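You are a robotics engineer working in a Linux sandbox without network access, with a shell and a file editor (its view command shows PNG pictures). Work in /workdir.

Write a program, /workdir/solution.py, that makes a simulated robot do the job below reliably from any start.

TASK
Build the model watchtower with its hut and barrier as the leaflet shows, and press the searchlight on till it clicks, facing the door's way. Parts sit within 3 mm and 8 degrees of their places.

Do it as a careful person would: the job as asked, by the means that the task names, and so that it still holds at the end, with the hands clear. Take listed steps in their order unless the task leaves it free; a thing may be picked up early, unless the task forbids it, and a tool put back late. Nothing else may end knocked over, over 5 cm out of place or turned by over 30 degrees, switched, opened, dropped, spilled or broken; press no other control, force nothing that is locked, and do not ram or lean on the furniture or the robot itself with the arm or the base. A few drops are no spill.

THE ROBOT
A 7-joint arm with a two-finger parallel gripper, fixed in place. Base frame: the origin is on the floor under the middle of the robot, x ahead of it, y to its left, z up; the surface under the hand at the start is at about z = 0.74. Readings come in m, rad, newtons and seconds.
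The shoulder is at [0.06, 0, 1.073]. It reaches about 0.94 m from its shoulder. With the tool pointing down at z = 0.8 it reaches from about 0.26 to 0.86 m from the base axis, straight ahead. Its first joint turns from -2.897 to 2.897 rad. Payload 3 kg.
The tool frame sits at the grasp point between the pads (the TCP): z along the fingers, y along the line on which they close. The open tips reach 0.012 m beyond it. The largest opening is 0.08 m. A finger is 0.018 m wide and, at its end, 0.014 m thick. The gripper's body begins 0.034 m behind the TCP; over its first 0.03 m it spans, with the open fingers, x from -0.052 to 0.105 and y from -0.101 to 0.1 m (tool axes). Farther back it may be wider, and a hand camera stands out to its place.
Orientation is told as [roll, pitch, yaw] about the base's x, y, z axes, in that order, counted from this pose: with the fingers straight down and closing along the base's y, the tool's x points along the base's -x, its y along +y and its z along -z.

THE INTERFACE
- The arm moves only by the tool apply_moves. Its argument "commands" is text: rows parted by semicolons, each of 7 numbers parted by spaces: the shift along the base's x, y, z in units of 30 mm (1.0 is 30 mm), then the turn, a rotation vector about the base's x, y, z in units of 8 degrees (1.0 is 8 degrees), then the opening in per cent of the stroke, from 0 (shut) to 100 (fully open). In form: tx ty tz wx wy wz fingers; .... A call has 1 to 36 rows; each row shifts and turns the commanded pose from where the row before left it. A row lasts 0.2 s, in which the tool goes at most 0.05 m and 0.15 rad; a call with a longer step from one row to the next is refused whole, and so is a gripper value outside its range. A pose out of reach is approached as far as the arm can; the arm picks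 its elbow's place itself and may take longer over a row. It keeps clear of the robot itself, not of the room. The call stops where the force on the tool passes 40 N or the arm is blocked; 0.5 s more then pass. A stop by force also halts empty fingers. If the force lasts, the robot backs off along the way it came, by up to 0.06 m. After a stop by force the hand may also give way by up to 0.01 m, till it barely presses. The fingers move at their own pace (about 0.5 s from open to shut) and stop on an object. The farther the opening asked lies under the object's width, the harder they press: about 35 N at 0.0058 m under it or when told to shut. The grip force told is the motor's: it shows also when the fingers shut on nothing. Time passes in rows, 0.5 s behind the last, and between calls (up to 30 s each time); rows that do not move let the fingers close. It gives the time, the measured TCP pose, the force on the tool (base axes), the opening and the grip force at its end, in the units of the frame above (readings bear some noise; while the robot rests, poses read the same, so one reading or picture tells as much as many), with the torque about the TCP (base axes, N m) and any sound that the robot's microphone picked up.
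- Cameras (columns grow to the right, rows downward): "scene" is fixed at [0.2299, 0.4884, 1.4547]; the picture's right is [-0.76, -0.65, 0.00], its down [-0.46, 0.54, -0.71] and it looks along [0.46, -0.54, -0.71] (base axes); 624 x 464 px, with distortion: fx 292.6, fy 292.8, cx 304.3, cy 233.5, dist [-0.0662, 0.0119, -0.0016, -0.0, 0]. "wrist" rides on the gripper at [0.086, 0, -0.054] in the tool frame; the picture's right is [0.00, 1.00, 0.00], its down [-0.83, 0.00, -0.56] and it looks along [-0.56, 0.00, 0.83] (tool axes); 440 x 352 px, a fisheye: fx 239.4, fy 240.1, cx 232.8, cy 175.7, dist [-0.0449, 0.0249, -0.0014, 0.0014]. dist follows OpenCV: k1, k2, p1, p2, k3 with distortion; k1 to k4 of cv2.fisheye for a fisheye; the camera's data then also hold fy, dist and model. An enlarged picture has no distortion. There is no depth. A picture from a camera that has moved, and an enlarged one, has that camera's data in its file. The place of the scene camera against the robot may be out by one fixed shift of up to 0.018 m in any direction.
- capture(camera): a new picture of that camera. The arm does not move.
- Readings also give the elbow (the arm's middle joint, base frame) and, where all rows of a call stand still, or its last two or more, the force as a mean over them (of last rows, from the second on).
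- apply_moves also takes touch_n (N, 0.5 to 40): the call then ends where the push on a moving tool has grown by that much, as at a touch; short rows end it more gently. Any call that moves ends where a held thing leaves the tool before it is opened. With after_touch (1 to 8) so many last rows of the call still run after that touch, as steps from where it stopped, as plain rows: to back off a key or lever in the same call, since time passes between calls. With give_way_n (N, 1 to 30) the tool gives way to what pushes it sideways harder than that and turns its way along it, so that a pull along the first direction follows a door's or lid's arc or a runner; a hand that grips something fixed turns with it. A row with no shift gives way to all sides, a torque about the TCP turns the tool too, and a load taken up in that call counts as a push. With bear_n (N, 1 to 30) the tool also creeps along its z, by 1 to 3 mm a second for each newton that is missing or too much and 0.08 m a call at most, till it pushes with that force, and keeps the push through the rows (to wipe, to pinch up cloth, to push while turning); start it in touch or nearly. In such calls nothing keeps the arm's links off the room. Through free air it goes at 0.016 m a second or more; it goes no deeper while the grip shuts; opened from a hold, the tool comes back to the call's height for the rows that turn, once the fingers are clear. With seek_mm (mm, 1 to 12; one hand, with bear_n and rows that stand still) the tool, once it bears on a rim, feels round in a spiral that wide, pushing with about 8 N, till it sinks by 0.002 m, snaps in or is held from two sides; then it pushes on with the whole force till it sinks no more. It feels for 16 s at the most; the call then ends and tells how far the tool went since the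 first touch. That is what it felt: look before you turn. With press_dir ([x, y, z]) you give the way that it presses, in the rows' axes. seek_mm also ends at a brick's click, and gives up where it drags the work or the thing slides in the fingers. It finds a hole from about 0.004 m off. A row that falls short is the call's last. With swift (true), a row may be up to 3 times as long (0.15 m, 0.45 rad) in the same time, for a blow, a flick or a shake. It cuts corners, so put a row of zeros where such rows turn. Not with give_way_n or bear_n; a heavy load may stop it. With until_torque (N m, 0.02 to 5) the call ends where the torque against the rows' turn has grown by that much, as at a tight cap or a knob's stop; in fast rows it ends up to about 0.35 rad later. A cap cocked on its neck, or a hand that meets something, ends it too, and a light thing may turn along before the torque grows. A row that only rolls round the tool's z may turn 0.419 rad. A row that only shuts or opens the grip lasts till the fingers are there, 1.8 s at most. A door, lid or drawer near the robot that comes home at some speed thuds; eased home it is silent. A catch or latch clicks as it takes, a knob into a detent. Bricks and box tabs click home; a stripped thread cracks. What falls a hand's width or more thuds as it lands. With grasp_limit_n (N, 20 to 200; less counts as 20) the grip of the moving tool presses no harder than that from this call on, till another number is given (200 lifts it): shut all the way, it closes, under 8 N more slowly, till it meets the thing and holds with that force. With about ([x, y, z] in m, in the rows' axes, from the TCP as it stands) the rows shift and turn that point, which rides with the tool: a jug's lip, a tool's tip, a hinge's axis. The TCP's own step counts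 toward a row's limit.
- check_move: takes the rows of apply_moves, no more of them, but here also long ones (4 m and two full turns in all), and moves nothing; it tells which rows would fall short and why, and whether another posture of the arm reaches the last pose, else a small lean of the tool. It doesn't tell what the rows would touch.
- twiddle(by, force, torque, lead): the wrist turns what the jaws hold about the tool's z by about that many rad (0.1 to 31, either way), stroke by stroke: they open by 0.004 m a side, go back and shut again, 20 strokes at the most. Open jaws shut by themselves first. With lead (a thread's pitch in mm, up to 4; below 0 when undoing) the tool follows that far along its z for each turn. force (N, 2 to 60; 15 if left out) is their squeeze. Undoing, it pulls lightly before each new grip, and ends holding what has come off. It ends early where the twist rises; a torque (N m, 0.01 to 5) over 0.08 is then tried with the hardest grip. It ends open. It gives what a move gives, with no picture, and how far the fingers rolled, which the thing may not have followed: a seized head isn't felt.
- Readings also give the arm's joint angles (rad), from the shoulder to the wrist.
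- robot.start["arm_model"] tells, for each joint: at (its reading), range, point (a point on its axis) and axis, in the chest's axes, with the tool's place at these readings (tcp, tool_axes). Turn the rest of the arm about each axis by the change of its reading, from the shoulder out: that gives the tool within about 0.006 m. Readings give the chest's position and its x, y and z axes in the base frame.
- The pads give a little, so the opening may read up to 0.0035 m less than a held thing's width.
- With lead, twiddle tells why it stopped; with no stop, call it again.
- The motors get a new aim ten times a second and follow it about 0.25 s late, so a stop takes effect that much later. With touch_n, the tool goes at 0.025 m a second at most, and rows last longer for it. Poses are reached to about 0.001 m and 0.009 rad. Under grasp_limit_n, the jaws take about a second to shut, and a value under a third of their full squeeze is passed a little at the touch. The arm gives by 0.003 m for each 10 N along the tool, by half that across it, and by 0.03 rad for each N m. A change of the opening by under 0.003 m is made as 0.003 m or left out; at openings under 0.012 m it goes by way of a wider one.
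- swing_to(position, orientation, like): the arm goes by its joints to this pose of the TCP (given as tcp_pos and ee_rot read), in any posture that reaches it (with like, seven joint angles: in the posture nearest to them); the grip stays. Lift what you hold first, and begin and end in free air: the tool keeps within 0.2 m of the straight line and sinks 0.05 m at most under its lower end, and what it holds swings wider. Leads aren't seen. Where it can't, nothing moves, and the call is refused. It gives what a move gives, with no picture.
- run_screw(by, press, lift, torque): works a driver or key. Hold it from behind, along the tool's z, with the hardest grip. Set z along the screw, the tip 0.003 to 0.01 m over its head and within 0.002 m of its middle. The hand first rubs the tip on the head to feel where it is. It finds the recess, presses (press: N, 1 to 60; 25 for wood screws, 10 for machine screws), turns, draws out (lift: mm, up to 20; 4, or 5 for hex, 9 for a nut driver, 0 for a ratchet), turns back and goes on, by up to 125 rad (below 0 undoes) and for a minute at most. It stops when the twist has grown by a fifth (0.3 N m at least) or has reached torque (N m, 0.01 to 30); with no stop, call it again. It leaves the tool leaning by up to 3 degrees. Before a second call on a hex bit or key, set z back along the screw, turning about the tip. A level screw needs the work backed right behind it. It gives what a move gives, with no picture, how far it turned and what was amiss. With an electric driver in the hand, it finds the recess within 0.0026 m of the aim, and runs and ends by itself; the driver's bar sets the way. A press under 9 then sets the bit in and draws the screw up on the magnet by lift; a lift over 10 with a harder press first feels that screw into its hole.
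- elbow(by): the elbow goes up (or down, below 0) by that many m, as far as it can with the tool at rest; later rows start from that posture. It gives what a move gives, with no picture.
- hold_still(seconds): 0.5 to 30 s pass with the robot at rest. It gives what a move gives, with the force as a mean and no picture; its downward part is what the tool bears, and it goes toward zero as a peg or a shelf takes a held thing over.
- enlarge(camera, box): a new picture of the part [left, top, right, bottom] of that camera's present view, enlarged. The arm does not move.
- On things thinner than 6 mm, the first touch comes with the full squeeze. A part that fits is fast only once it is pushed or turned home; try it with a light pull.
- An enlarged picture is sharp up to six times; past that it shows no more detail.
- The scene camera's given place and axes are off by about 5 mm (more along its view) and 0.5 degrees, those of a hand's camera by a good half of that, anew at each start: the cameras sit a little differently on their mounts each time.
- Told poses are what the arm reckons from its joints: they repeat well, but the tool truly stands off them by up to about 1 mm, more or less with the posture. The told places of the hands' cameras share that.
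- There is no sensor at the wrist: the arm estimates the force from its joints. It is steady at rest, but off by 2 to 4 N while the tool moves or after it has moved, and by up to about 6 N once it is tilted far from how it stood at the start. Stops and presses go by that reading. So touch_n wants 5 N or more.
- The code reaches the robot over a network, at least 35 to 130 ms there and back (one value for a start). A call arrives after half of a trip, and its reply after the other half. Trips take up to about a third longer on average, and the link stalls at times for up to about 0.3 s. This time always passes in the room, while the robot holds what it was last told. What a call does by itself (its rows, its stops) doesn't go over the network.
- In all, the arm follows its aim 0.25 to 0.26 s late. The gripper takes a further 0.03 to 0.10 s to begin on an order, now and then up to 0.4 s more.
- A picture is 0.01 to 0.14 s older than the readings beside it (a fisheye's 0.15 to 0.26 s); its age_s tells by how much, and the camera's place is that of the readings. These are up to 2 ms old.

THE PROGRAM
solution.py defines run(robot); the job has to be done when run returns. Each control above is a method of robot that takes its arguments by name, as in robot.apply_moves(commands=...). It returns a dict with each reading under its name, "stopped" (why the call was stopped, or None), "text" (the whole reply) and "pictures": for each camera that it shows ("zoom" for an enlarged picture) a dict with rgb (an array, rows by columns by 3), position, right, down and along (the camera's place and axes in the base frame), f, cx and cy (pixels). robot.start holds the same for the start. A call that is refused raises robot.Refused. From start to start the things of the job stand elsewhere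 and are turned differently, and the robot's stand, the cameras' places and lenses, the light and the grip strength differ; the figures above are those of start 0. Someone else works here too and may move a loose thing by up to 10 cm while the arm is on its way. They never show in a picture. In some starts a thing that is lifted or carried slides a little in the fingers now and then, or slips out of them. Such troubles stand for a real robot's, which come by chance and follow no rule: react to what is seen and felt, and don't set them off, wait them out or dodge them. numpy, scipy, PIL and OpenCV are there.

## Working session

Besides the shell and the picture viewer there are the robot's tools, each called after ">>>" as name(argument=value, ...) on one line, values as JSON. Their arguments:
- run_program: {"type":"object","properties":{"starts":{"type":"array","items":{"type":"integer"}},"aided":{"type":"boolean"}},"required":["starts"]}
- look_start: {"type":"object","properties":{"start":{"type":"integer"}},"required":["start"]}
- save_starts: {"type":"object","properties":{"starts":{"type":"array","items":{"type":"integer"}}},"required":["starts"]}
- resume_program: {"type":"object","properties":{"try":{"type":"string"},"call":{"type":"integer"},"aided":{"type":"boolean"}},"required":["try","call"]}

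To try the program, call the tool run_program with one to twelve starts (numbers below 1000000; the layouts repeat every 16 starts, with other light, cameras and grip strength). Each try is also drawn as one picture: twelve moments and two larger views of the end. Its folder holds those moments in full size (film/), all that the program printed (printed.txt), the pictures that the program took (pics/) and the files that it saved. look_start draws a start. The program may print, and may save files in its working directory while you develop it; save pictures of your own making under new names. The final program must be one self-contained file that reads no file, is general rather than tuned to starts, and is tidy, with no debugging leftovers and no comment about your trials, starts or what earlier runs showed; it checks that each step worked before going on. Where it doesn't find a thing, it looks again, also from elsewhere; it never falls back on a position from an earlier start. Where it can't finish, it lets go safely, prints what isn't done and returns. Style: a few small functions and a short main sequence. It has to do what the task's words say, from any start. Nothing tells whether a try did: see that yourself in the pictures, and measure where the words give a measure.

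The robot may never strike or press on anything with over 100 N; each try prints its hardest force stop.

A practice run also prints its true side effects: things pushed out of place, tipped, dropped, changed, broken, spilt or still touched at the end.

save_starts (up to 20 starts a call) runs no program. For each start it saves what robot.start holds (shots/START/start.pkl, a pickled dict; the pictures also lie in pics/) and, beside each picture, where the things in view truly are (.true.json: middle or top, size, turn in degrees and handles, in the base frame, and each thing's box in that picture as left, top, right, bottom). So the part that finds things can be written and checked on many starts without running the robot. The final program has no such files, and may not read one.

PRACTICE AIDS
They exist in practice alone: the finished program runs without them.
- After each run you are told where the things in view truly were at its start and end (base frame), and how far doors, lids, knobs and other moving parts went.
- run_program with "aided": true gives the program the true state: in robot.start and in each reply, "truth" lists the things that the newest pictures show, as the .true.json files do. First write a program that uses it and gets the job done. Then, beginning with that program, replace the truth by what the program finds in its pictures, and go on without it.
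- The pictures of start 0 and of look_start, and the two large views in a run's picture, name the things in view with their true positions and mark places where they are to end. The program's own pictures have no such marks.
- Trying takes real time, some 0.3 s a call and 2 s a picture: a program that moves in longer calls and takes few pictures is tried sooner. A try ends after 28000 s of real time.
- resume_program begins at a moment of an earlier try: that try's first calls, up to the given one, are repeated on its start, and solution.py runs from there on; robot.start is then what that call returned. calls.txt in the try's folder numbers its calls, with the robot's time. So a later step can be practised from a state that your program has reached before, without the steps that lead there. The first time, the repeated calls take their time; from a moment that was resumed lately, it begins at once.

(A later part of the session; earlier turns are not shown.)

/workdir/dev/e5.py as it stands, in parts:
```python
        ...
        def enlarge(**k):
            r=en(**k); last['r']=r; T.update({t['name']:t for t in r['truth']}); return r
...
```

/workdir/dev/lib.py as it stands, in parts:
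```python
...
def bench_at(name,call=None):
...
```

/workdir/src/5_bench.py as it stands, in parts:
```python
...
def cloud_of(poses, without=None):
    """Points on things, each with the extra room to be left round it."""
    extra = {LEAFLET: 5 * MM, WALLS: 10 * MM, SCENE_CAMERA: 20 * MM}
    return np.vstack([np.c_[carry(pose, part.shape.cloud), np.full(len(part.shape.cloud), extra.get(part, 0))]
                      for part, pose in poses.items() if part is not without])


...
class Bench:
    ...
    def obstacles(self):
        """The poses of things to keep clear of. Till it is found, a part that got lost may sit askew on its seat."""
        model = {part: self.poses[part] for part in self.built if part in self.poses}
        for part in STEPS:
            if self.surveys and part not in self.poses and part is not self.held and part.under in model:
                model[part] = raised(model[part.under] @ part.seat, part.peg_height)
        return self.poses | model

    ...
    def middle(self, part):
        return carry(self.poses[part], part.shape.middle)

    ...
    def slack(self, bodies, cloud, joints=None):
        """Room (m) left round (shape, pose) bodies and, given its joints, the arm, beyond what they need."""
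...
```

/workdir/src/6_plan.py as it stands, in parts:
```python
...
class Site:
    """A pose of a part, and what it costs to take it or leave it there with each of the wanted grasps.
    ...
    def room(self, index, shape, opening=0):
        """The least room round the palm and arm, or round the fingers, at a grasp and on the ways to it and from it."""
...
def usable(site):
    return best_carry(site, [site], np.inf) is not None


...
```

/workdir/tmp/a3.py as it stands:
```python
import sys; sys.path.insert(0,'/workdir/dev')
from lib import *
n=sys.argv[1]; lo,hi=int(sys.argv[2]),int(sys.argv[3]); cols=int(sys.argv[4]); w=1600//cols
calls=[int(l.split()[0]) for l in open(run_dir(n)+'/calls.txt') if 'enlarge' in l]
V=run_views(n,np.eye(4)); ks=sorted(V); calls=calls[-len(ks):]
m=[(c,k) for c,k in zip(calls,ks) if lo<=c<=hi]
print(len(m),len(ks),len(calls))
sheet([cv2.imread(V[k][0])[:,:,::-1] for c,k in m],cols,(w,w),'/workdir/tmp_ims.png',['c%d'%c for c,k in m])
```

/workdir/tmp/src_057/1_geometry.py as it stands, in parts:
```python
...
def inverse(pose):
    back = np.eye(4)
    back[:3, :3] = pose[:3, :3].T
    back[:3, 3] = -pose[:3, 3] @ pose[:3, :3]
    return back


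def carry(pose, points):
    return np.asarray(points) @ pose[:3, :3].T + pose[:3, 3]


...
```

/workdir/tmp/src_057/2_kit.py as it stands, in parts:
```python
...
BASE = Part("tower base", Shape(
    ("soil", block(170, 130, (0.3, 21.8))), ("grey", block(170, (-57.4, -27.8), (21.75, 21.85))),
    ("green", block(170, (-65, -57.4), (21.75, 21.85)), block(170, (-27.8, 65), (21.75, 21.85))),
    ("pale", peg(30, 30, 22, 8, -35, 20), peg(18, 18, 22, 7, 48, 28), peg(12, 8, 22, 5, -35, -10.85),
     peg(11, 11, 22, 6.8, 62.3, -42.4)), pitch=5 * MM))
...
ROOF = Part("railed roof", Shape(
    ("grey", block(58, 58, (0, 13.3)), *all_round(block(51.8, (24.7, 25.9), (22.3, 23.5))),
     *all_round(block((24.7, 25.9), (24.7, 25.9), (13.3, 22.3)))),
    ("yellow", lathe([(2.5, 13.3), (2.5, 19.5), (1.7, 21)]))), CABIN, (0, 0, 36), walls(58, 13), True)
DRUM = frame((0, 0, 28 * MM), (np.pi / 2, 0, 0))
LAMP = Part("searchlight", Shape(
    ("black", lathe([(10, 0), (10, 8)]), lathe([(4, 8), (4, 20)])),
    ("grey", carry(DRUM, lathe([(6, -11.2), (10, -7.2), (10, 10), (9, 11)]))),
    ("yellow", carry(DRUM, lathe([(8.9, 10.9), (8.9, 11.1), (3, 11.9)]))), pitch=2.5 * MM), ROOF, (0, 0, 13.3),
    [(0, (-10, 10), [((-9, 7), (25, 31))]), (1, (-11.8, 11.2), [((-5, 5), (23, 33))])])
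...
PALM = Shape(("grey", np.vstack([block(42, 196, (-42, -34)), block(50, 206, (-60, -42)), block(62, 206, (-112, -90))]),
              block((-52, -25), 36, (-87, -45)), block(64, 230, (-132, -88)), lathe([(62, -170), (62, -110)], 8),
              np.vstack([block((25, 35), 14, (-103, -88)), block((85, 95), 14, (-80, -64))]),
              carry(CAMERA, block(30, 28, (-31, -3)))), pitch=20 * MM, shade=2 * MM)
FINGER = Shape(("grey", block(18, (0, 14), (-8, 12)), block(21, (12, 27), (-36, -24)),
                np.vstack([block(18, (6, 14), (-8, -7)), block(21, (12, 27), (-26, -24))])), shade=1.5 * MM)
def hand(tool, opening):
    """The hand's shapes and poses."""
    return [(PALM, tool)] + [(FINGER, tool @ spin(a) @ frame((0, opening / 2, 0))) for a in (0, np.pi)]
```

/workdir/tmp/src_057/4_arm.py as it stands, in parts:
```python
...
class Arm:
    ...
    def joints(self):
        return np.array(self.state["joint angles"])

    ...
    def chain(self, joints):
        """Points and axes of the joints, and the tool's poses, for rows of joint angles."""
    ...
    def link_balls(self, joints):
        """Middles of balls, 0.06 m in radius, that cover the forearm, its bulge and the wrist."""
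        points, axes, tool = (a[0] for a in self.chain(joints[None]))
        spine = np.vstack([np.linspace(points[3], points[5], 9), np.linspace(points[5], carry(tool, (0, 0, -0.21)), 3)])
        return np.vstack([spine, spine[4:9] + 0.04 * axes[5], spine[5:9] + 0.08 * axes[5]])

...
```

View /workdir/tmp_ims.png

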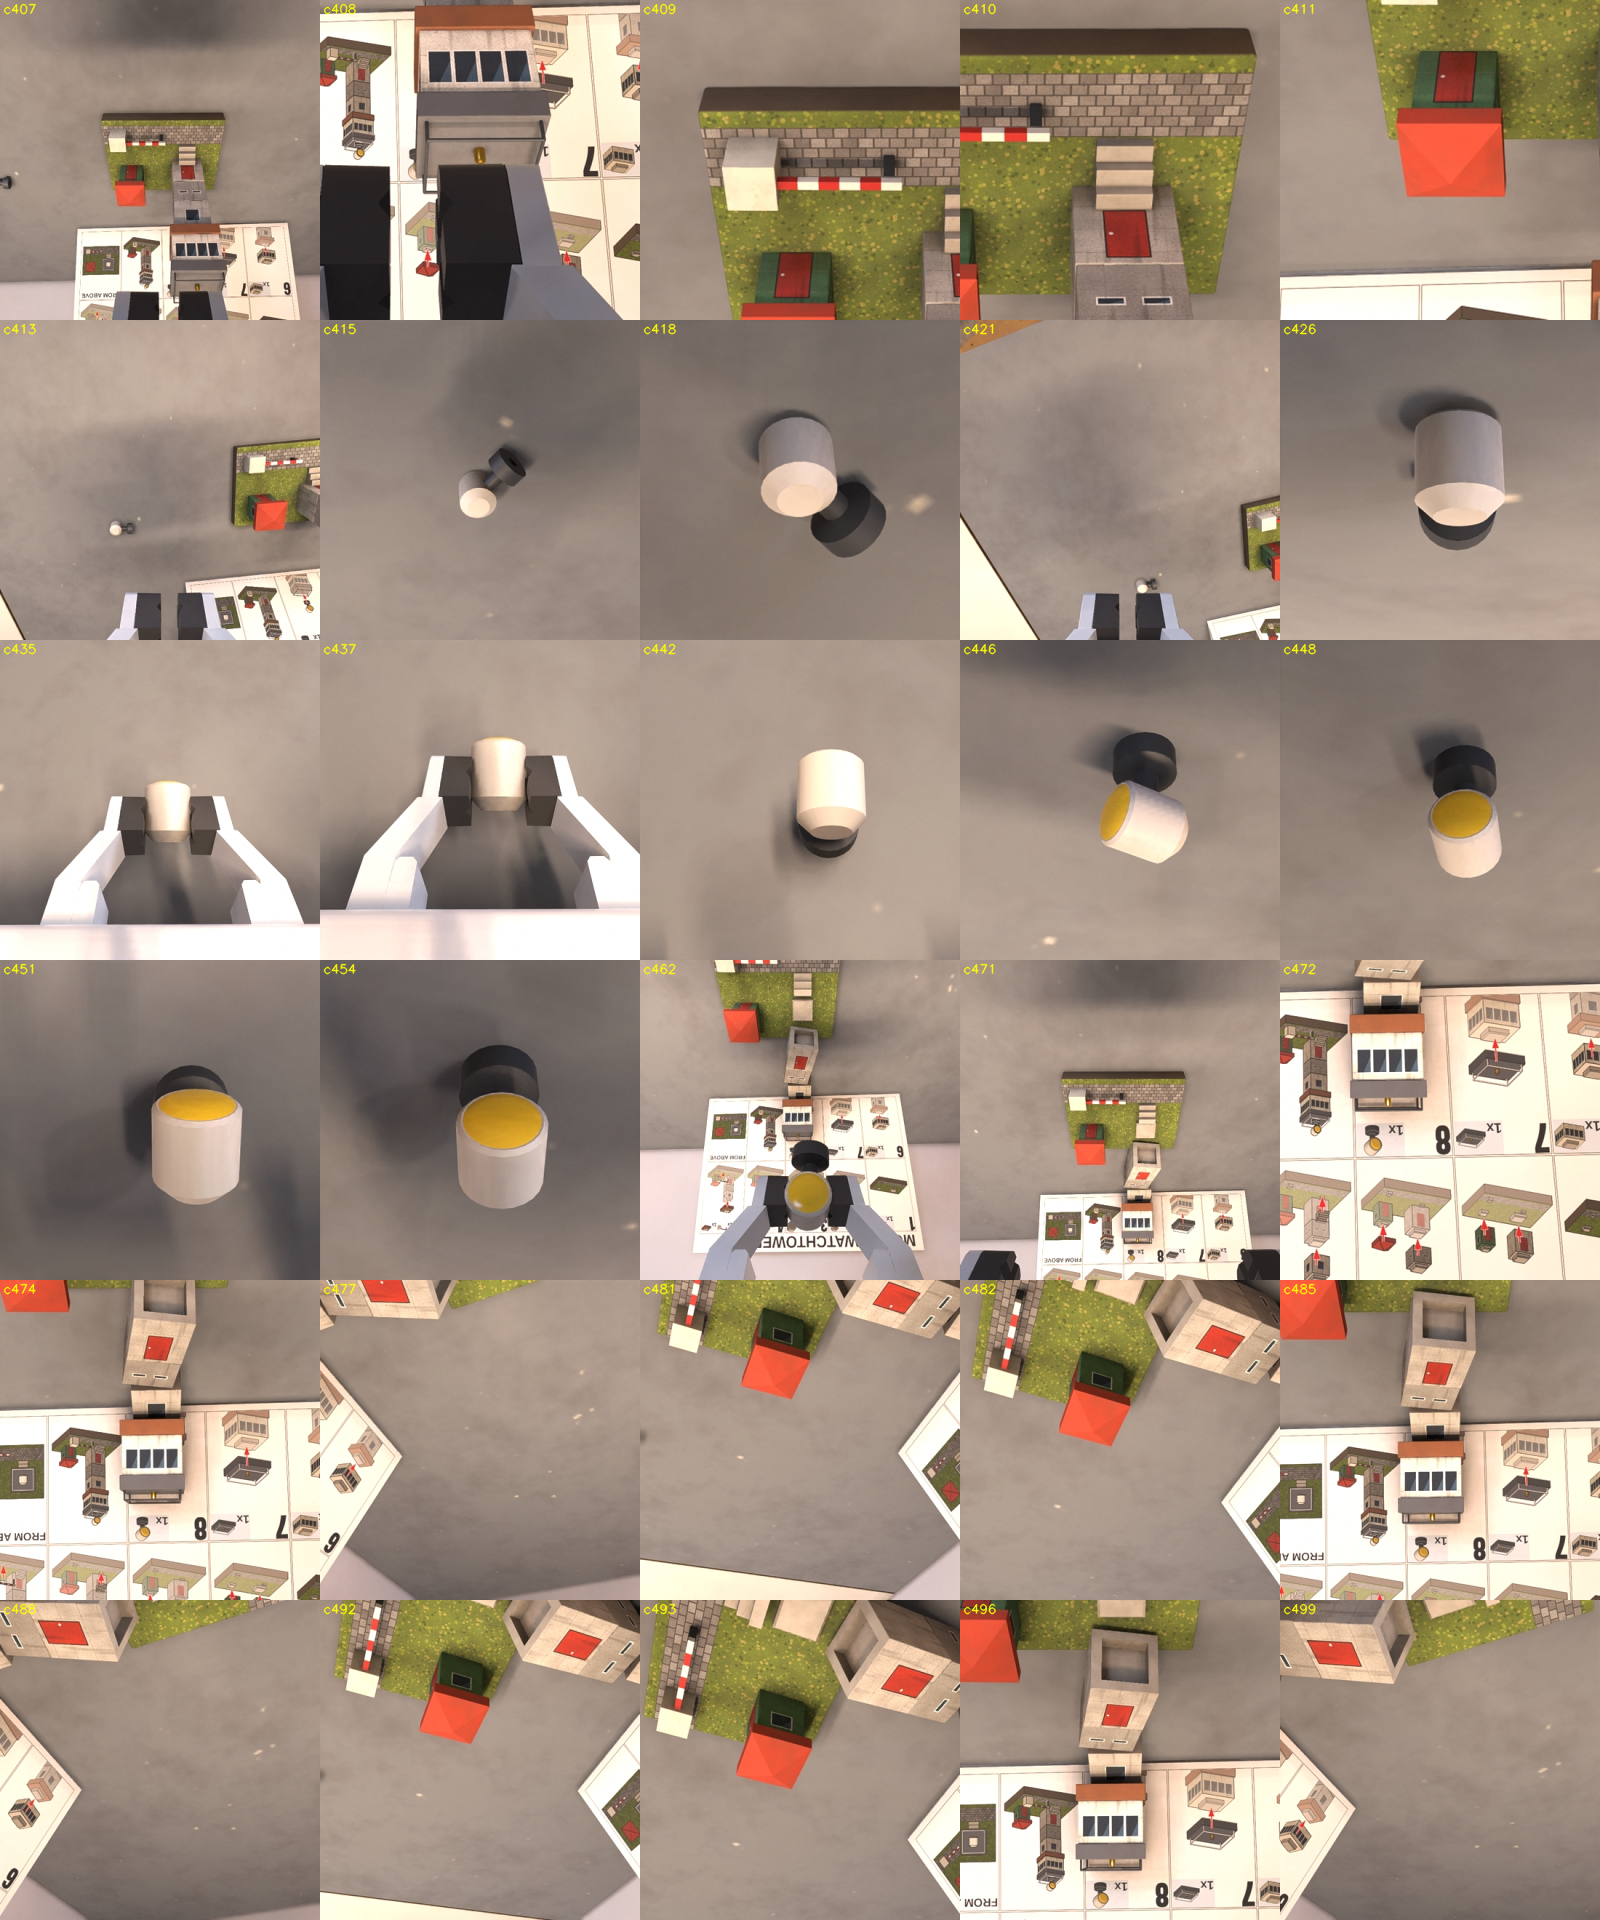

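```bash
cd /workdir; sed -n 426,440p runs/061_start259/calls.txt | tr '\n' ';'; cat > solution.py <<'E'
def run(robot):
    s=robot.start
    print({k:s[k] for k in ('time','tcp_pos','ee_rot','joint angles','elbow','gripper_width')})
    import cv2
    p=robot.enlarge(camera="scene",box=[150,60,480,330])["pictures"]["zoom"]
E
grep -n "PALM\b" -A12 src/2_kit.py | head -70
```

```text
426 763.2 s enlarge;427 764.9 s apply_moves;428 768.3 s apply_moves;429 769.5 s apply_moves;430 770.9 s apply_moves;431 773.3 s apply_moves;432 775.2 s swing_to;433 777.1 s swing_to;434 778.5 s apply_moves;435 778.7 s enlarge;436 783.5 s apply_moves;437 783.6 s enlarge;438 786.7 s apply_moves;439 787.7 s apply_moves;440 789.4 s apply_moves;112:PALM = Shape(("grey", np.vstack([block(42, 196, (-42, -34)), block(50, 206, (-60, -42)), block(62, 206, (-112, -90))]),
113-              block((-52, -25), 36, (-87, -45)), block(64, 230, (-132, -88)), lathe([(62, -170), (62, -110)], 8),
114-              np.vstack([block((25, 35), 14, (-103, -88)), block((85, 95), 14, (-80, -64))]),
115-              carry(CAMERA, block(30, 28, (-31, -3)))), pitch=20 * MM, shade=2 * MM)
116-FINGER = Shape(("grey", block(18, (0, 14), (-8, 12)), block(21, (12, 27), (-36, -24)),
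117-                np.vstack([block(18, (6, 14), (-8, -7)), block(21, (12, 27), (-26, -24))])), shade=1.5 * MM)
118-
119-
120-def hand(tool, opening):
121-    """The hand's shapes and poses."""
122:    return [(PALM, tool)] + [(FINGER, tool @ spin(a) @ frame((0, opening / 2, 0))) for a in (0, np.pi)]
```

>>> resume_program(try="061_start259", call=433)

```text
start 259: the program ran to its end; ended at 777 s after 1 calls; force stops 0; side effects: tower lamp is still touched; picture: runs/063_start259/film.png
truly, at the start (base frame, m): tower base middle [0.652, 0.12, 0.755], turned -92.0 degrees; door storey middle [0.727, -0.03, 0.77], turned -70.0 degrees; slit storey middle [0.645, 0.487, 0.763], turned -103.0 degrees; window storey middle [0.777, 0.083, 0.766], turned 44.0 degrees; tower ledge middle [0.613, 0.269, 0.751], turned -36.0 degrees; lookout cabin middle [0.484, 0.136, 0.762], turned -71.0 degrees; railed roof middle [0.613, -0.032, 0.752], turned -26.0 degrees; door stair middle [0.798, 0.192, 0.749], turned 71.0 degrees; sentry hut middle [0.779, 0.283, 0.764], turned -66.0 degrees; pointed roof middle [0.755, -0.134, 0.751], turned -11.0 degrees; striped barrier middle [0.552, -0.186, 0.752], turned 26.0 degrees; searchlight middle [0.573, -0.109, 0.75], turned 45.0 degrees
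truly, at the end (base frame, m): tower base middle [0.652, 0.12, 0.755], turned -92.0 degrees; lookout cabin middle [0.674, 0.155, 0.933], turned -92.0 degrees; railed roof middle [0.674, 0.155, 0.959], turned -2.0 degrees; searchlight middle [0.526, -0.073, 0.882], turned -14.0 degrees
{'time': 777.1, 'tcp_pos': [0.528, -0.0659, 0.8914], 'ee_rot': [0.003, 1.051, 1.351], 'joint angles': [0.208, 0.358, -0.03, 2.218, -0.956, 1.325, -0.539], 'elbow': [0.244, 0.036, 1.34], 'gripper_width': 0.0188}
```

>>> resume_program(try="061_start259", call=434)

```text
start 259: the program ran to its end; ended at 779 s after 1 calls; force stops 0; side effects: tower lamp is still touched; picture: runs/064_start259/film.png
truly, at the start (base frame, m): tower base middle [0.652, 0.12, 0.755], turned -92.0 degrees; door storey middle [0.727, -0.03, 0.77], turned -70.0 degrees; slit storey middle [0.645, 0.487, 0.763], turned -103.0 degrees; window storey middle [0.777, 0.083, 0.766], turned 44.0 degrees; tower ledge middle [0.613, 0.269, 0.751], turned -36.0 degrees; lookout cabin middle [0.484, 0.136, 0.762], turned -71.0 degrees; railed roof middle [0.613, -0.032, 0.752], turned -26.0 degrees; door stair middle [0.798, 0.192, 0.749], turned 71.0 degrees; sentry hut middle [0.779, 0.283, 0.764], turned -66.0 degrees; pointed roof middle [0.755, -0.134, 0.751], turned -11.0 degrees; striped barrier middle [0.552, -0.186, 0.752], turned 26.0 degrees; searchlight middle [0.573, -0.109, 0.75], turned 45.0 degrees
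truly, at the end (base frame, m): tower base middle [0.651, 0.12, 0.755], turned -92.0 degrees; slit storey middle [0.763, 0.151, 0.77], turned -92.0 degrees; window storey middle [0.81, 0.149, 0.763], turned 88.0 degrees; tower ledge middle [0.844, 0.148, 0.786], turned -91.0 degrees; lookout cabin middle [0.86, 0.147, 0.806], turned -91.0 degrees; railed roof middle [0.874, 0.147, 0.834], turned 0.0 degrees; door stair middle [0.638, 0.155, 0.771], turned -92.0 degrees; searchlight middle [0.577, -0.08, 0.794], turned -14.0 degrees; leaflet middle [0.954, 0.15, 0.873], turned -90.0 degrees
{'time': 778.5, 'tcp_pos': [0.5787, -0.0721, 0.8035], 'ee_rot': [0.005, 1.049, 1.351], 'joint angles': [0.192, 0.661, -0.051, 1.983, -0.979, 1.258, -0.499], 'elbow': [0.315, 0.045, 1.272], 'gripper_width': 0.0188}
```

```bash
cd /workdir; cat > tmp/k1.py <<'E'
import sys; sys.path.insert(0,'/workdir/dev'); sys.path.insert(0,'/workdir/tmp')
from l3 import *
np.set_printoptions(precision=3)
b=bench_at('061_start259',421); b.surveys=1
A=np.array([0.208, 0.358, -0.03, 2.218, -0.956, 1.325, -0.539]); B=np.array([0.192, 0.661, -0.051, 1.983, -0.979, 1.258, -0.499])
cloud=cloud_of(b.obstacles,LAMP)
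print([p.name for p in b.obstacles]); print(b.poses[ROOF][:3,3])
for q in np.linspace(A,B,6):
    pts,ax,t=(a[0] for a in b.arm.chain(q[None])); balls=b.arm.link_balls(q); d=cdist(balls,cloud[:,:3])
    i,j=np.unravel_index(d.argmin(),d.shape)
    print(t[:3,3],'hand %.0f'%(b.slack(hand(t,.02),cloud)*1e3),'arm %.0f'%(b.slack([],cloud,q)*1e3),i,balls[i],cloud[j,:3],'local',carry(inverse(t),cloud[j,:3]))
print('pts',pts[4:],'axes',ax[4:],'local',carry(inverse(t),pts[4:]), ax[4:]@t[:3,:3])
print(carry(inverse(t),balls))
top=cloud[(cloud[:,2]>.9)&(np.linalg.norm(cloud[:,:2]-[.674,.155],axis=1)<.07),:3]; L=carry(inverse(t),top); k=np.argsort(np.hypot(L[:,0],L[:,1]))[:8]; print(L[k])
E
OMP_NUM_THREADS=1 python tmp/k1.py
```

```text
['scene camera', 'tower base', 'leaflet', 'walls', 'sentry hut', 'door storey', 'pointed roof', 'slit storey', 'door stair', 'window storey', 'striped barrier', 'tower ledge', 'lookout cabin', 'railed roof', 'searchlight']
[0.674 0.155 0.947]
[ 0.529 -0.066  0.892] hand 34 arm 17 11 [0.569 0.112 0.996] [0.648 0.13  0.971] local [-0.04  -0.073 -0.228]
[ 0.54  -0.066  0.876] hand 30 arm 0 11 [0.581 0.111 0.98 ] [0.644 0.127 0.96 ] local [-0.032 -0.058 -0.226]
[ 0.551 -0.067  0.859] hand 27 arm -13 11 [0.592 0.11  0.964] [0.644 0.127 0.96 ] local [-0.017 -0.047 -0.233]
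[ 0.562 -0.069  0.841] hand 31 arm -22 11 [0.602 0.109 0.946] [0.644 0.127 0.947] local [-0.013 -0.037 -0.234]
[ 0.571 -0.07   0.823] hand 25 arm -27 11 [0.612 0.107 0.928] [0.647 0.129 0.929] local [-0.013 -0.029 -0.236]
[ 0.579 -0.072  0.804] hand 11 arm -35 11 [0.62  0.105 0.909] [0.644 0.127 0.909] local [-0.013 -0.019 -0.233]
pts [[0.57  0.075 0.974]
 [0.57  0.075 0.974]
 [0.599 0.013 0.854]] axes [[ 0.476  0.045 -0.878]
 [-0.803  0.429 -0.414]
 [-0.194 -0.845 -0.499]] local [[ 0.077  0.042 -0.207]
 [ 0.077  0.042 -0.207]
 [ 0.     0.    -0.1  ]] [[-0.836 -0.455  0.308]
 [-0.478  0.878 -0.   ]
 [ 0.     0.     1.   ]]
[[ 0.378  0.284 -0.282]
 [ 0.34   0.254 -0.272]
 [ 0.303  0.223 -0.263]
 [ 0.265  0.193 -0.254]
 [ 0.228  0.163 -0.245]
 [ 0.19   0.133 -0.235]
 [ 0.152  0.103 -0.226]
 [ 0.115  0.073 -0.217]
 [ 0.077  0.042 -0.207]
 [ 0.077  0.042 -0.207]
 [ 0.039  0.021 -0.209]
 [ 0.     0.    -0.21 ]
 [ 0.208  0.198 -0.245]
 [ 0.171  0.168 -0.235]
 [ 0.133  0.138 -0.226]
 [ 0.096  0.108 -0.217]
 [ 0.058  0.078 -0.207]
 [ 0.152  0.203 -0.235]
 [ 0.114  0.173 -0.226]
 [ 0.077  0.143 -0.217]
 [ 0.039  0.113 -0.207]]
[[ 0.001 -0.008 -0.307]
 [-0.    -0.008 -0.305]
 [-0.003 -0.008 -0.305]
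 [ 0.003 -0.008 -0.308]
 [ 0.003 -0.008 -0.306]
 [ 0.004 -0.008 -0.307]
 [ 0.001 -0.009 -0.299]
 [ 0.004 -0.008 -0.306]]
```

View /workdir/runs/063_start259/film.png

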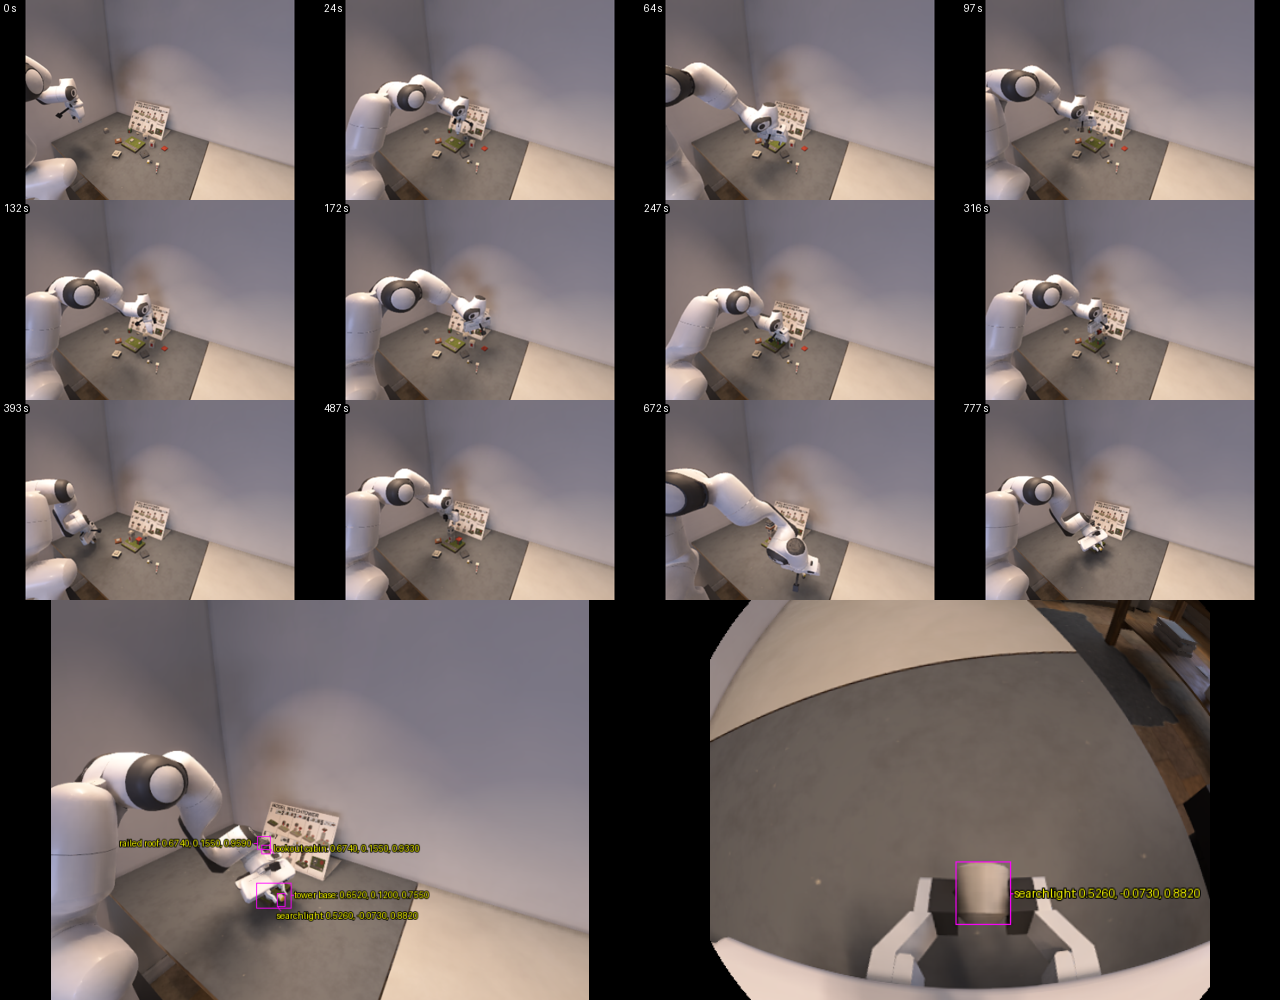

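```bash
cd /workdir; rm -f tmp_ims.png; OMP_NUM_THREADS=1 python tmp/a3.py 061_start261 326 358 5; cat > tmp/k2.py <<'E'
import sys; sys.path.insert(0,'/workdir/dev'); sys.path.insert(0,'/workdir/tmp')
from l3 import *
np.set_printoptions(precision=3)
b=bench_at('061_start261',354); b.surveys=1
P=b.poses[LAMP]; print(P, b.middle(LAMP)); print('in base frame',carry(inverse(b.poses[BASE]),[P[:3,3],carry(P,DRUM[:3,3])]))
for spare in (0,-.0016,-.0032):
    s=Site(b,LAMP,P,cloud_of(b.obstacles,LAMP),True,spare); ok=np.flatnonzero(s.strain<np.inf); print(len(ok),len(set(s.grasps.families[ok])))
    if spare==0:
        best={}
        for i in ok:
            f=s.grasps.families[i]; r=(min(s.room(i,PALM),s.room(i,FINGER,s.grasps.spans[i]+.006)),s.room(i,PALM),s.room(i,FINGER,s.grasps.spans[i]+.006),i)
            best[f]=max(best.get(f,r),r)
        for f,r in sorted(best.items(),key=lambda x:-x[1][0])[:12]:
            i=r[3]; t=s.tools[i]; who=min((p for p in b.obstacles if p is not LAMP),key=lambda p:b.slack(hand(t,s.grasps.spans[i]+.006),cloud_of({p:b.obstacles[p]}),s.joints[i]))
            print(f,np.array(r[:3])*1e3,'z',t[:3,2],'y',t[:3,1],'g',s.grasps.tools[i][:3,3]*1e3,who.name)
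    print(usable(s))
E
OMP_NUM_THREADS=1 python tmp/k2.py; grep -n "LAMP = " -B3 -A12 src/2_kit.py
```

```text
14 120 120
[[-0.009  0.048  0.999  0.591]
 [-0.002 -0.999  0.048  0.067]
 [ 1.    -0.002  0.009  0.75 ]
 [ 0.     0.     0.     1.   ]] [0.61  0.068 0.75 ]
in base frame [[ 0.041 -0.11   0.01 ]
 [ 0.066 -0.097  0.01 ]]
816 17
100 [-0.02 -0.02  1.4 ] z [ 0.182  0.011 -0.983] y [ 0.048 -0.999 -0.002] g [ 9.  -0.3 26. ] pointed roof
116 [-0.02 -0.02  1.4 ] z [ 0.182  0.011 -0.983] y [-0.048  0.999  0.002] g [ 9.  -0.3 26. ] pointed roof
99 [-1.605 -1.605  1.4  ] z [ 0.009  0.002 -1.   ] y [ 0.048 -0.999 -0.002] g [10.5 -0.3 20. ] railed roof
117 [-2.179 -2.179  1.4  ] z [ 0.009  0.002 -1.   ] y [-0.048  0.999  0.002] g [10.5 -0.3 21.5] railed roof
101 [-2.46 -2.46 -1.9 ] z [ 0.35   0.019 -0.937] y [ 0.048 -0.999 -0.002] g [10.5 -0.3 33.5] striped barrier
115 [-2.46 -2.46 -1.9 ] z [ 0.35   0.019 -0.937] y [-0.048  0.999  0.002] g [10.5 -0.3 33.5] striped barrier
102 [-4.922 -4.922  1.4  ] z [ 0.507  0.026 -0.862] y [ 0.048 -0.999 -0.002] g [10.5 -0.3 18.5] striped barrier
114 [-4.922 -4.922  1.4  ] z [ 0.507  0.026 -0.862] y [-0.048  0.999  0.002] g [10.5 -0.3 18.5] striped barrier
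103 [-7.719 -7.719  1.4  ] z [ 0.649  0.033 -0.76 ] y [ 0.048 -0.999 -0.002] g [10.5 -0.3 20. ] striped barrier
96 [-13.329 -13.329  -2.446] z [-0.492 -0.022 -0.87 ] y [ 0.048 -0.999 -0.002] g [ 9.  -0.3 21.5] pointed roof
120 [-13.329 -13.329  -2.446] z [-0.492 -0.022 -0.87 ] y [-0.048  0.999  0.002] g [ 9.  -0.3 21.5] pointed roof
121 [-14.864 -14.864  -4.981] z [-0.635 -0.029 -0.772] y [-0.048  0.999  0.002] g [ 9.  -0.3 26. ] pointed roof
False
816 17
False
816 17
False
93-     *all_round(block((24.7, 25.9), (24.7, 25.9), (13.3, 22.3)))),
94-    ("yellow", lathe([(2.5, 13.3), (2.5, 19.5), (1.7, 21)]))), CABIN, (0, 0, 36), walls(58, 13), True)
95-DRUM = frame((0, 0, 28 * MM), (np.pi / 2, 0, 0))
96:LAMP = Part("searchlight", Shape(
97-    ("black", lathe([(10, 0), (10, 8)]), lathe([(4, 8), (4, 20)])),
98-    ("grey", carry(DRUM, lathe([(6, -11.2), (10, -7.2), (10, 10), (9, 11)]))),
99-    ("yellow", carry(DRUM, lathe([(8.9, 10.9), (8.9, 11.1), (3, 11.9)]))), pitch=2.5 * MM), ROOF, (0, 0, 13.3),
100-    [(0, (-10, 10), [((-9, 7), (25, 31))]), (1, (-11.8, 11.2), [((-5, 5), (23, 33))])])
101-STEPS = [HUT, DOOR, HUT_ROOF, SLIT, STAIR, WINDOW, BARRIER, LEDGE, CABIN, ROOF, LAMP]
102-
103-LEAFLET = Part("leaflet", Shape(("paper", carry(frame(turn=(62 * DEG, 0, 0)), block(420, (0, 297), (0, 2)))),
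104-                                pitch=10 * MM, shade=12 * MM))
105-WALLS = Part("walls", Shape(("grey", block(1200, (190, 200), (0, 650)), block((-585, -575), (-900, 200), (0, 650))),
106-                            pitch=30 * MM))
107-SCENE_CAMERA = Part("scene camera", Shape(("black", block(100, 100, (-40, 100))), pitch=20 * MM))
108-ANYTHING = object()
```

View /workdir/tmp_ims.png

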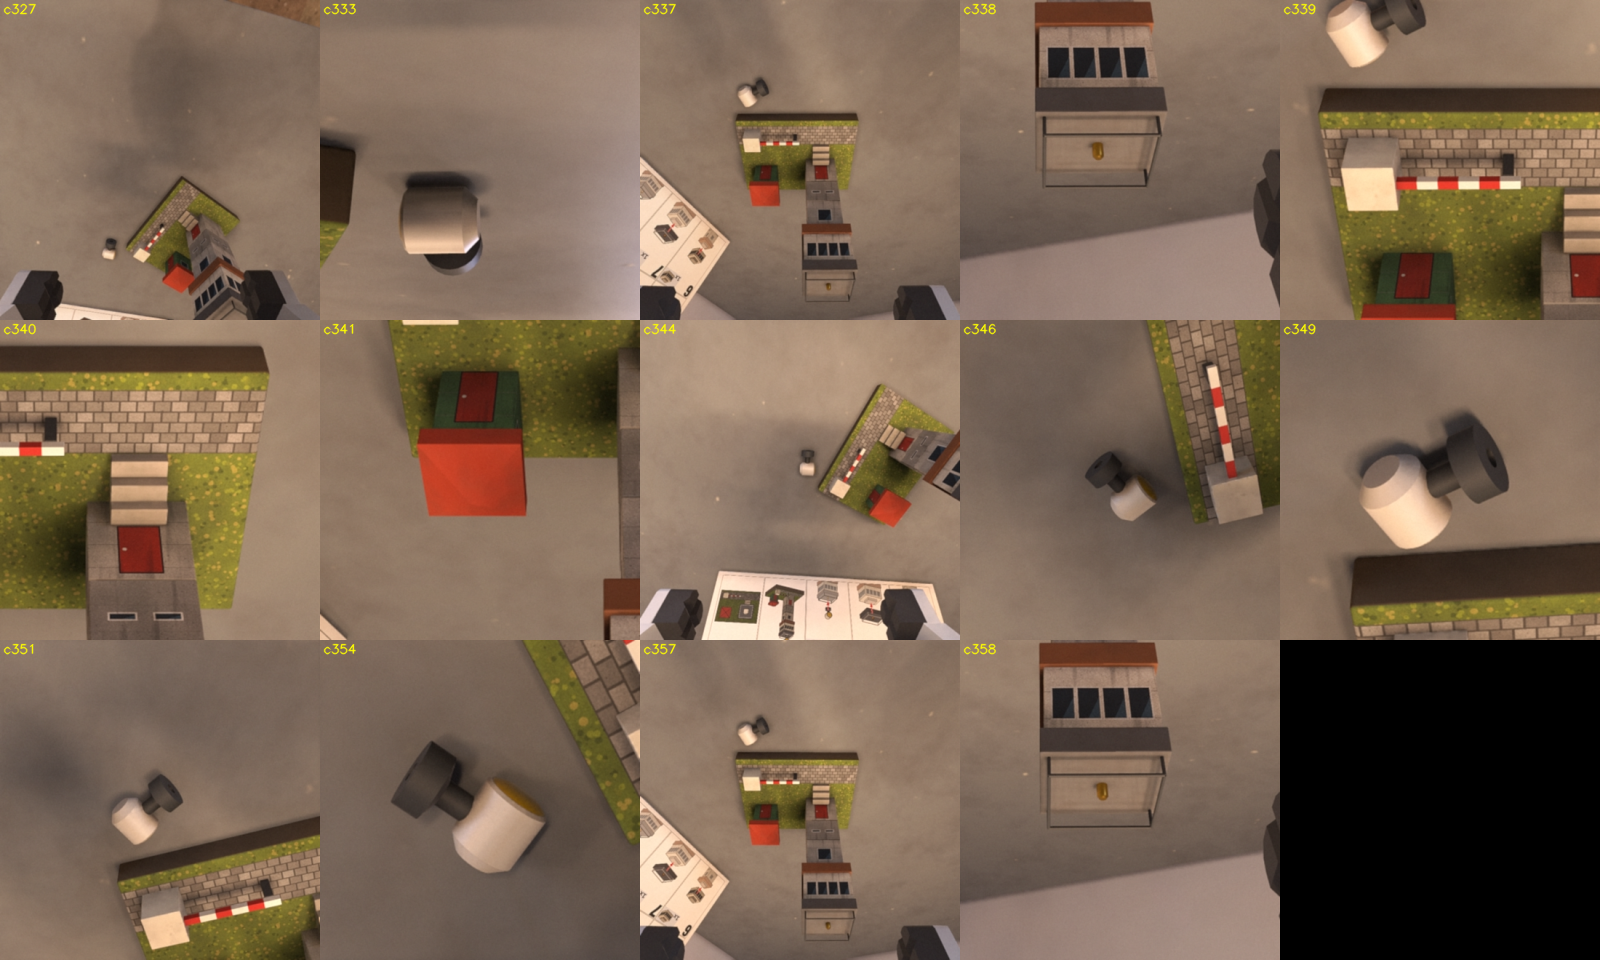

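```bash
cd /workdir; awk '{n=$1; gsub(/[#~]/,"",n); if(n+0>=365) print}' runs/061_start265/log.txt | grep -v " aim \| grip " | cut -c1-175 | grep -v "after \(pointed\|railed\)" | head -90
```

```text
367 681s take railed roof [-0.9 -0.4 -0.2] [-0.  -0.1 -0.1] m0.82/1.03 [658.3  73.5 751.7] 
374 692s held railed roof [ 0.4  1.4 -0.8] [ 0.1  0.  -0.2] m0.65/1.00
374 692s support lookout cabin [-0.2  0.3  0.1] [ 0. -0. -0.] m0.55/0.49 [535.2 200.2 933.1] 
376 701s held railed roof [-0.3 -0.3  0.1] [-0.1  0.1  0.1] m0.68/1.00
376 701s support lookout cabin [1.1 0.1 0. ] [ 0. -0.  0.] m0.93/0.22 [536.3 200.3 933.1] 
377 708s down T [ 0.4 -0.1 -0.5] [-0.  -0.1 -0.1] [0.3, 0.5, -0.3]
389 748s plan searchlight STOP grasp [ 6.  -0.3 23. ] z[-1.  0. -0.] x[ 0. -0. -1.] span23 open39/39 goal[421.2 381.1 751.9] up0.0 j3 0.7/0.0 cpu204
395 786s take searchlight [-0.8 -0.7  0. ] [ 0.3  0.3 -0.3] m0.84/0.23 [587.3  38.  750.2] 
404 806s held searchlight [0.7 0.2 0.9] [-0.4  0.4 -0.3] m0.84/0.16
406 810s held searchlight [ 0.3  0.1 -0.1] [-0.5  0.4 -0.1] m0.78/0.16
407 812s down T [-0.2  0.6 -1.5] [-0.1 -0.  -0.1] [-2.5, -2.9, 1.3]
411 816s after searchlight [-0.5  0.2 -0. ] [-0.  -0.2  0.1] m0.80/0.24 [429.9 397.9 751.9] 
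416 825s after searchlight [-0.2  1.2 -1.9] [ 0.2  0.2 -0.3] m0.84/0.51 [430.4 398.9 750. ] 
420 833s plan searchlight STOP grasp [ 7.5 -0.3 29. ] z[-0.9  0.  -0.5] x[-0.5  0.   0.9] span23 open39/39 goal[570.4  18.1 741.9] up1.0 j3 0.0/0.0 cpu216
426 849s take searchlight [ 2.1  5.7 -0.1] [ 0.1 -0.4  0.4] m0.81/0.22 [432.4 403.5 751.9] 
431 858s plan searchlight STOP grasp [ 9.  -0.3 27.5] z[-0.9  0.  -0.5] x[-0.5  0.   0.9] span23 open39/39 goal[570.4  18.1 741.9] up1.0 j3 0.0/0.0 cpu223
437 872s take searchlight [-2.2 -3.6  0.2] [-0.2 -0.1 -0.2] m0.70/0.22 [430.3 399.9 750.2] 
442 881s plan searchlight STOP grasp [ 9.  -0.3 27.5] z[-0.9  0.  -0.5] x[-0.5  0.   0.9] span23 open39/39 goal[570.4  18.1 741.9] up1.0 j3 0.0/0.0 cpu230
448 897s take searchlight [-0.3 -1.   0. ] [-0.3  0.5 -0.8] m0.82/0.22 [430.3 398.8 749.9] 
458 919s held searchlight [0.3 1.2 0.6] [-0.3 -0.3  0. ] m0.72/0.17
460 923s held searchlight [-1.6 -0.1 -0.8] [-0.1  2.7  0. ] m0.82/0.16
461 926s down T [ 1.1 -0.  -1.3] [-0.1  0.6  0.1] [-0.1, 0.9, -3.5]
465 930s after searchlight [ 1.3  0.6 -1.4] [ 0.2 -0.6  0.4] m0.78/0.22 [571.5  18.2 759.5] 
469 936s after searchlight [ 1.2  0.6 -1.2] [ 0.3 -0.1  0.7] m0.85/0.46 [571.6  18.3 759.7] 
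469 936s plan searchlight FINAL grasp [ 0.   0.5 28. ] z[-0.   0.2 -1. ] x[-0.   1.   0.2] span20 open36/36 goal[535.4 199.8 960.3] up1.0 j3 0.0/0.0 cpu238
474 945s take searchlight [ 1.1  0.7 -0.1] [ 0.  -0.   0.4] m0.88/0.22 [571.6  18.5 760.8] 
  #479 apply_moves stopped in row 5: the held thing left the tool; the commanded pose is now the measured one {'heard': 'thud'}
480 956s TROUBLE the searchlight left the fingers
483 961s seen tower base [-1.8  2.2  2.4] [ 0.7 -0.3  0. ] m0.89/2.08 [494.4 211.9 757.6] 
485 961s after striped barrier [ 2.5 -2.  -1.2] [ 0.2  0.2 -0.1] m0.89/0.38 [451.7 241.4 772.8] 
486 961s after door stair [ 1.9 -1.   1. ] [ 0.5  0.3 -0.2] m0.75/0.24 [526.3 234.6 772.1] 
505 1020s plan searchlight STOP grasp [ 7.5 -0.3 27.5] z[-1.   0.   0.2] x[0.2 0.  1. ] span23 open39/39 goal[ 545.  -238.5  752.1] up0.0 j3 0.0/0.0 cpu295
509 1046s take searchlight [-0.4 -0.5  0.1] [ 0.1 -0.5 -0.6] m0.86/0.26 [496.5  -2.1 750.1] 
517 1058s held searchlight [-0.8  1.   0.6] [-0.1 -0.1 -0.2] m0.83/0.19
519 1062s held searchlight [ 0. -0.  0.] [-0.2 -0.2 -0.2] m0.81/0.21
520 1064s down T [ 0.3 -0.2 -1.7] [-0.1 -0.1  0.1] [-2.2, 0.3, -2.1]
524 1068s after searchlight [ 1.2 -0.2 -1.1] [0.  0.  0.1] m0.88/0.26 [ 536.3 -222.5  750.9] 
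528 1073s after searchlight [ 1.7 -0.8 -2.3] [-0.2 -0.7  0.2] m0.84/0.51 [ 536.9 -223.   749.6] 
532 1081s after searchlight [ 1.5 -0.3 -1.7] [0.1 0.1 0.1] m0.82/0.81 [ 536.6 -222.6  750.4] 
535 1086s plan searchlight STOP grasp [ 7.5 -0.3 30.5] z[-0.6  0.  -0.8] x[ 0.8 -0.  -0.6] span23 open39/39 goal[575.2 -81.9 742.1] up1.0 j3 0.0/0.0 cpu299
540 1095s take searchlight [ 0.2  0.2 -0.1] [-0.1 -0.1 -0.1] m0.78/0.25 [ 535.4 -222.   752. ] 
550 1112s held searchlight [-0.   1.3 -1.2] [-0.1  1.6  0.1] m0.68/0.21
552 1116s held searchlight [-0.4 -0.1  0.3] [-0.2  0.   0. ] m0.75/0.22
553 1119s down T [ 0.6 -0.5 -1.9] [-0.1  0.2 -0.1] [0.0, 0.6, -2.1]
557 1123s after searchlight [ 1.7 -0.5 -1.8] [ 0.1 -0.  -0.2] m0.81/0.25 [576.8 -82.7 759.2] 
564 1136s after searchlight [ 1.5 -0.4 -1.9] [ 0.3 -0.1  0.2] m0.83/0.49 [576.7 -82.7 759.2] 
564 1136s plan searchlight FINAL grasp [ 0.  -0.3 27.5] z[-0.2  0.  -1. ] x[-1.   0.   0.2] span23 open39/39 goal[533.5 202.1 960.3] up1.0 j3 0.0/0.0 cpu303
568 1142s take searchlight [ 0.9 -0.6 -0.1] [ 0.  -0.  -0.2] m0.81/0.22 [576.  -82.8 761. ] 
577 1158s held searchlight [1.5 1.  1. ] [-0.3  0.   0.1] m0.81/0.17
577 1158s support railed roof [ 1.7 -0.6 -0.4] [-0.1  0.  -0.4] m0.37/1.02 [535.2 201.5 958.4] 
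579 1162s held searchlight [-0.1  0.2 -0.1] [-0.1 -0.1 -0. ] m0.83/0.17
579 1162s support railed roof [ 1. -1. -0.] [ 0. -0.  0.] m0.49/0.60 [536.2 200.6 958.4] 
  #580 apply_moves stopped in row 15: the force on the tool changed by as much as was asked; the commanded po {'heard': 'snap'}
580 1166s down T [1.  0.3 1. ] [-0.  -0.1 -0.1] [-1.8, -2.0, 0.3]
584 1170s after searchlight [ 4.2 -0.8  4.2] [-0.2 -0.3  0.9] m0.64/0.22 [537.5 201.7 983.5] 
589 1180s after searchlight [ 2.2 -0.9  1.2] [ 0.2 -0.1  0.3] m0.70/0.52 [535.6 201.4 980.5] 
591 1182s seen tower base [-0.8  2.   1.3] [ 0.9 -0.3  0. ] m0.89/2.06 [493.6 213.8 756.5] 
592 1182s after searchlight [ 2.3 -2.3  1.4] [ 0.3 -0.3 -0.1] m0.80/0.32 [534.9 202.1 980.7] 
593 1182s after striped barrier [ 2.4 -1.5 -1.6] [-0.  -0.   0.2] m0.44/0.38 [450.7 244.1 772.4] 
600 1198s after striped barrier [1.1 0.3 0. ] [-0.2  0.6 -0.8] m0.51/0.86 [449.7 245.5 773.7] 
607 1216s after striped barrier [ 1.3 -0.4 -0. ] [-1.2  0.4 -0.5] m0.49/1.19 [449.8 245.2 773.6] 
615 1234s after striped barrier [ 1.1 -0.3 -0. ] [-1.2  0.6 -0.6] m0.47/1.61 [449.7 245.2 773.5] 
616 1234s after door stair [ 0.5  1.2 -1.9] [ 0.9  0.4 -0.4] m0.86/0.22 [524.  238.7 769.2] 
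  ~647 like [ 0.8 -0.   0.   2.4 -0.3  0.8  2. ] got [ 0.6 -0.   0.2  2.4 -0.3  0.8  2. ] from [ 0.6 -0.2  0.   2.6 -0.1  0.7  1. ]
698 1379s seen striped barrier [0. 0. 0.] [0. 0. 0.] m0.82/0.38 [451.  241.4 774.2] 
698 1379s plan striped barrier FINAL grasp [ 7.3  0.  23.3] z[-0.6  0.  -0.8] x[ 0.8 -0.  -0.6] span22 open38/38 goal[422.3 238.3 762. ] up1.0 j3 0.0/0.0 cpu358
705 1403s take striped barrier [-1.8 -1.2 -0.2] [ 0.2  0.2 -0. ] m0.89/0.24 [449.2 240.1 774. ] 
712 1413s held striped barrier [-1.6  1.2 -8.5] [-2.8 10.3 -0.2] m0.92/0.14
712 1413s support tower base [ 1.  -0.1  0.2] [ 0.2 -0.3 -0.5] m0.68/1.37 [494.6 213.8 755.3] 
714 1418s held striped barrier [-0.2  0.3 -0.1] [ 0.  -0.1 -0. ] m0.88/0.14
714 1418s support tower base [ 0.6 -0.8 -0.3] [-0.  -0.  -0.4] m0.51/0.93 [495.2 213.1 754.8] 
715 1420s down T [0.2 0.3 7.7] [-0.1 -0.1 -0.3] [-1.0, -1.8, -0.2]
717 1421s held striped barrier [-0.  -0.3  0.3] [ 0.1 -0.1  0. ] m0.92/0.14
717 1421s support tower base [ 0.5 -0.6  0.2] [-0.  -0.  -0.1] m0.46/0.89 [495.6 212.5 754.9] 
718 1424s down T [-0.5 -0.3  7.8] [ 0.  -0.3  0.3] [-2.2, -1.8, 0.1]
720 1425s held striped barrier [ 0.   0.  -0.4] [0. 0. 0.] m0.93/0.14
720 1425s support tower base [ 0.4 -0.5 -0.1] [-0.  -0.1  0.3] m0.56/0.92 [496.1 212.  754.8] 
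721 1427s down T [-0.2  0.2  7.4] [ 0.  -0.2 -0. ] [-2.0, -2.7, 0.3]
723 1428s held striped barrier [0.  0.1 0. ] [-0. -0. -0.] m0.92/0.14
723 1428s support tower base [ 0.3 -0.1  0. ] [ 0.  -0.1  0.4] m0.59/0.90 [496.3 211.9 754.8] 
724 1430s down T [ 0.  -0.9  7.7] [ 0.2  0.4 -0.3] [-1.7, -3.0, -0.6]
726 1431s held striped barrier [-0.  -0.1  0.2] [-0.1 -0.1 -0. ] m0.87/0.14
726 1431s support tower base [0.5 0.1 0.2] [ 0.  -0.   0.1] m0.63/0.89 [496.8 212.  754.9] 
727 1434s down T [0.5 0.5 7.6] [-0.1 -0.3  0. ] [-1.6, -2.2, -0.5]
729 1434s held striped barrier [0.1 0.1 0.1] [-0.1 -0.  -0. ] m0.93/0.14
729 1434s support tower base [-0.1 -0.2  0.1] [ 0.  -0.   0.3] m0.57/0.90 [496.7 211.8 754.9] 
730 1437s down T [-0.2 -0.1  7.6] [0.1 0.2 0.1] [-2.0, -2.2, 0.2]
732 1438s held striped barrier [-0.3 -0.4 -0.1] [-0.1 -0.   0. ] m0.91/0.14
732 1438s support tower base [-0.5 -0.2  0. ] [ 0. -0.  0.] m0.56/0.91 [496.1 211.5 754.9] 
733 1441s down T [0.1 0.3 7. ] [ 0.2 -0.3  0. ] [-3.1, -1.7, -1.4]
```

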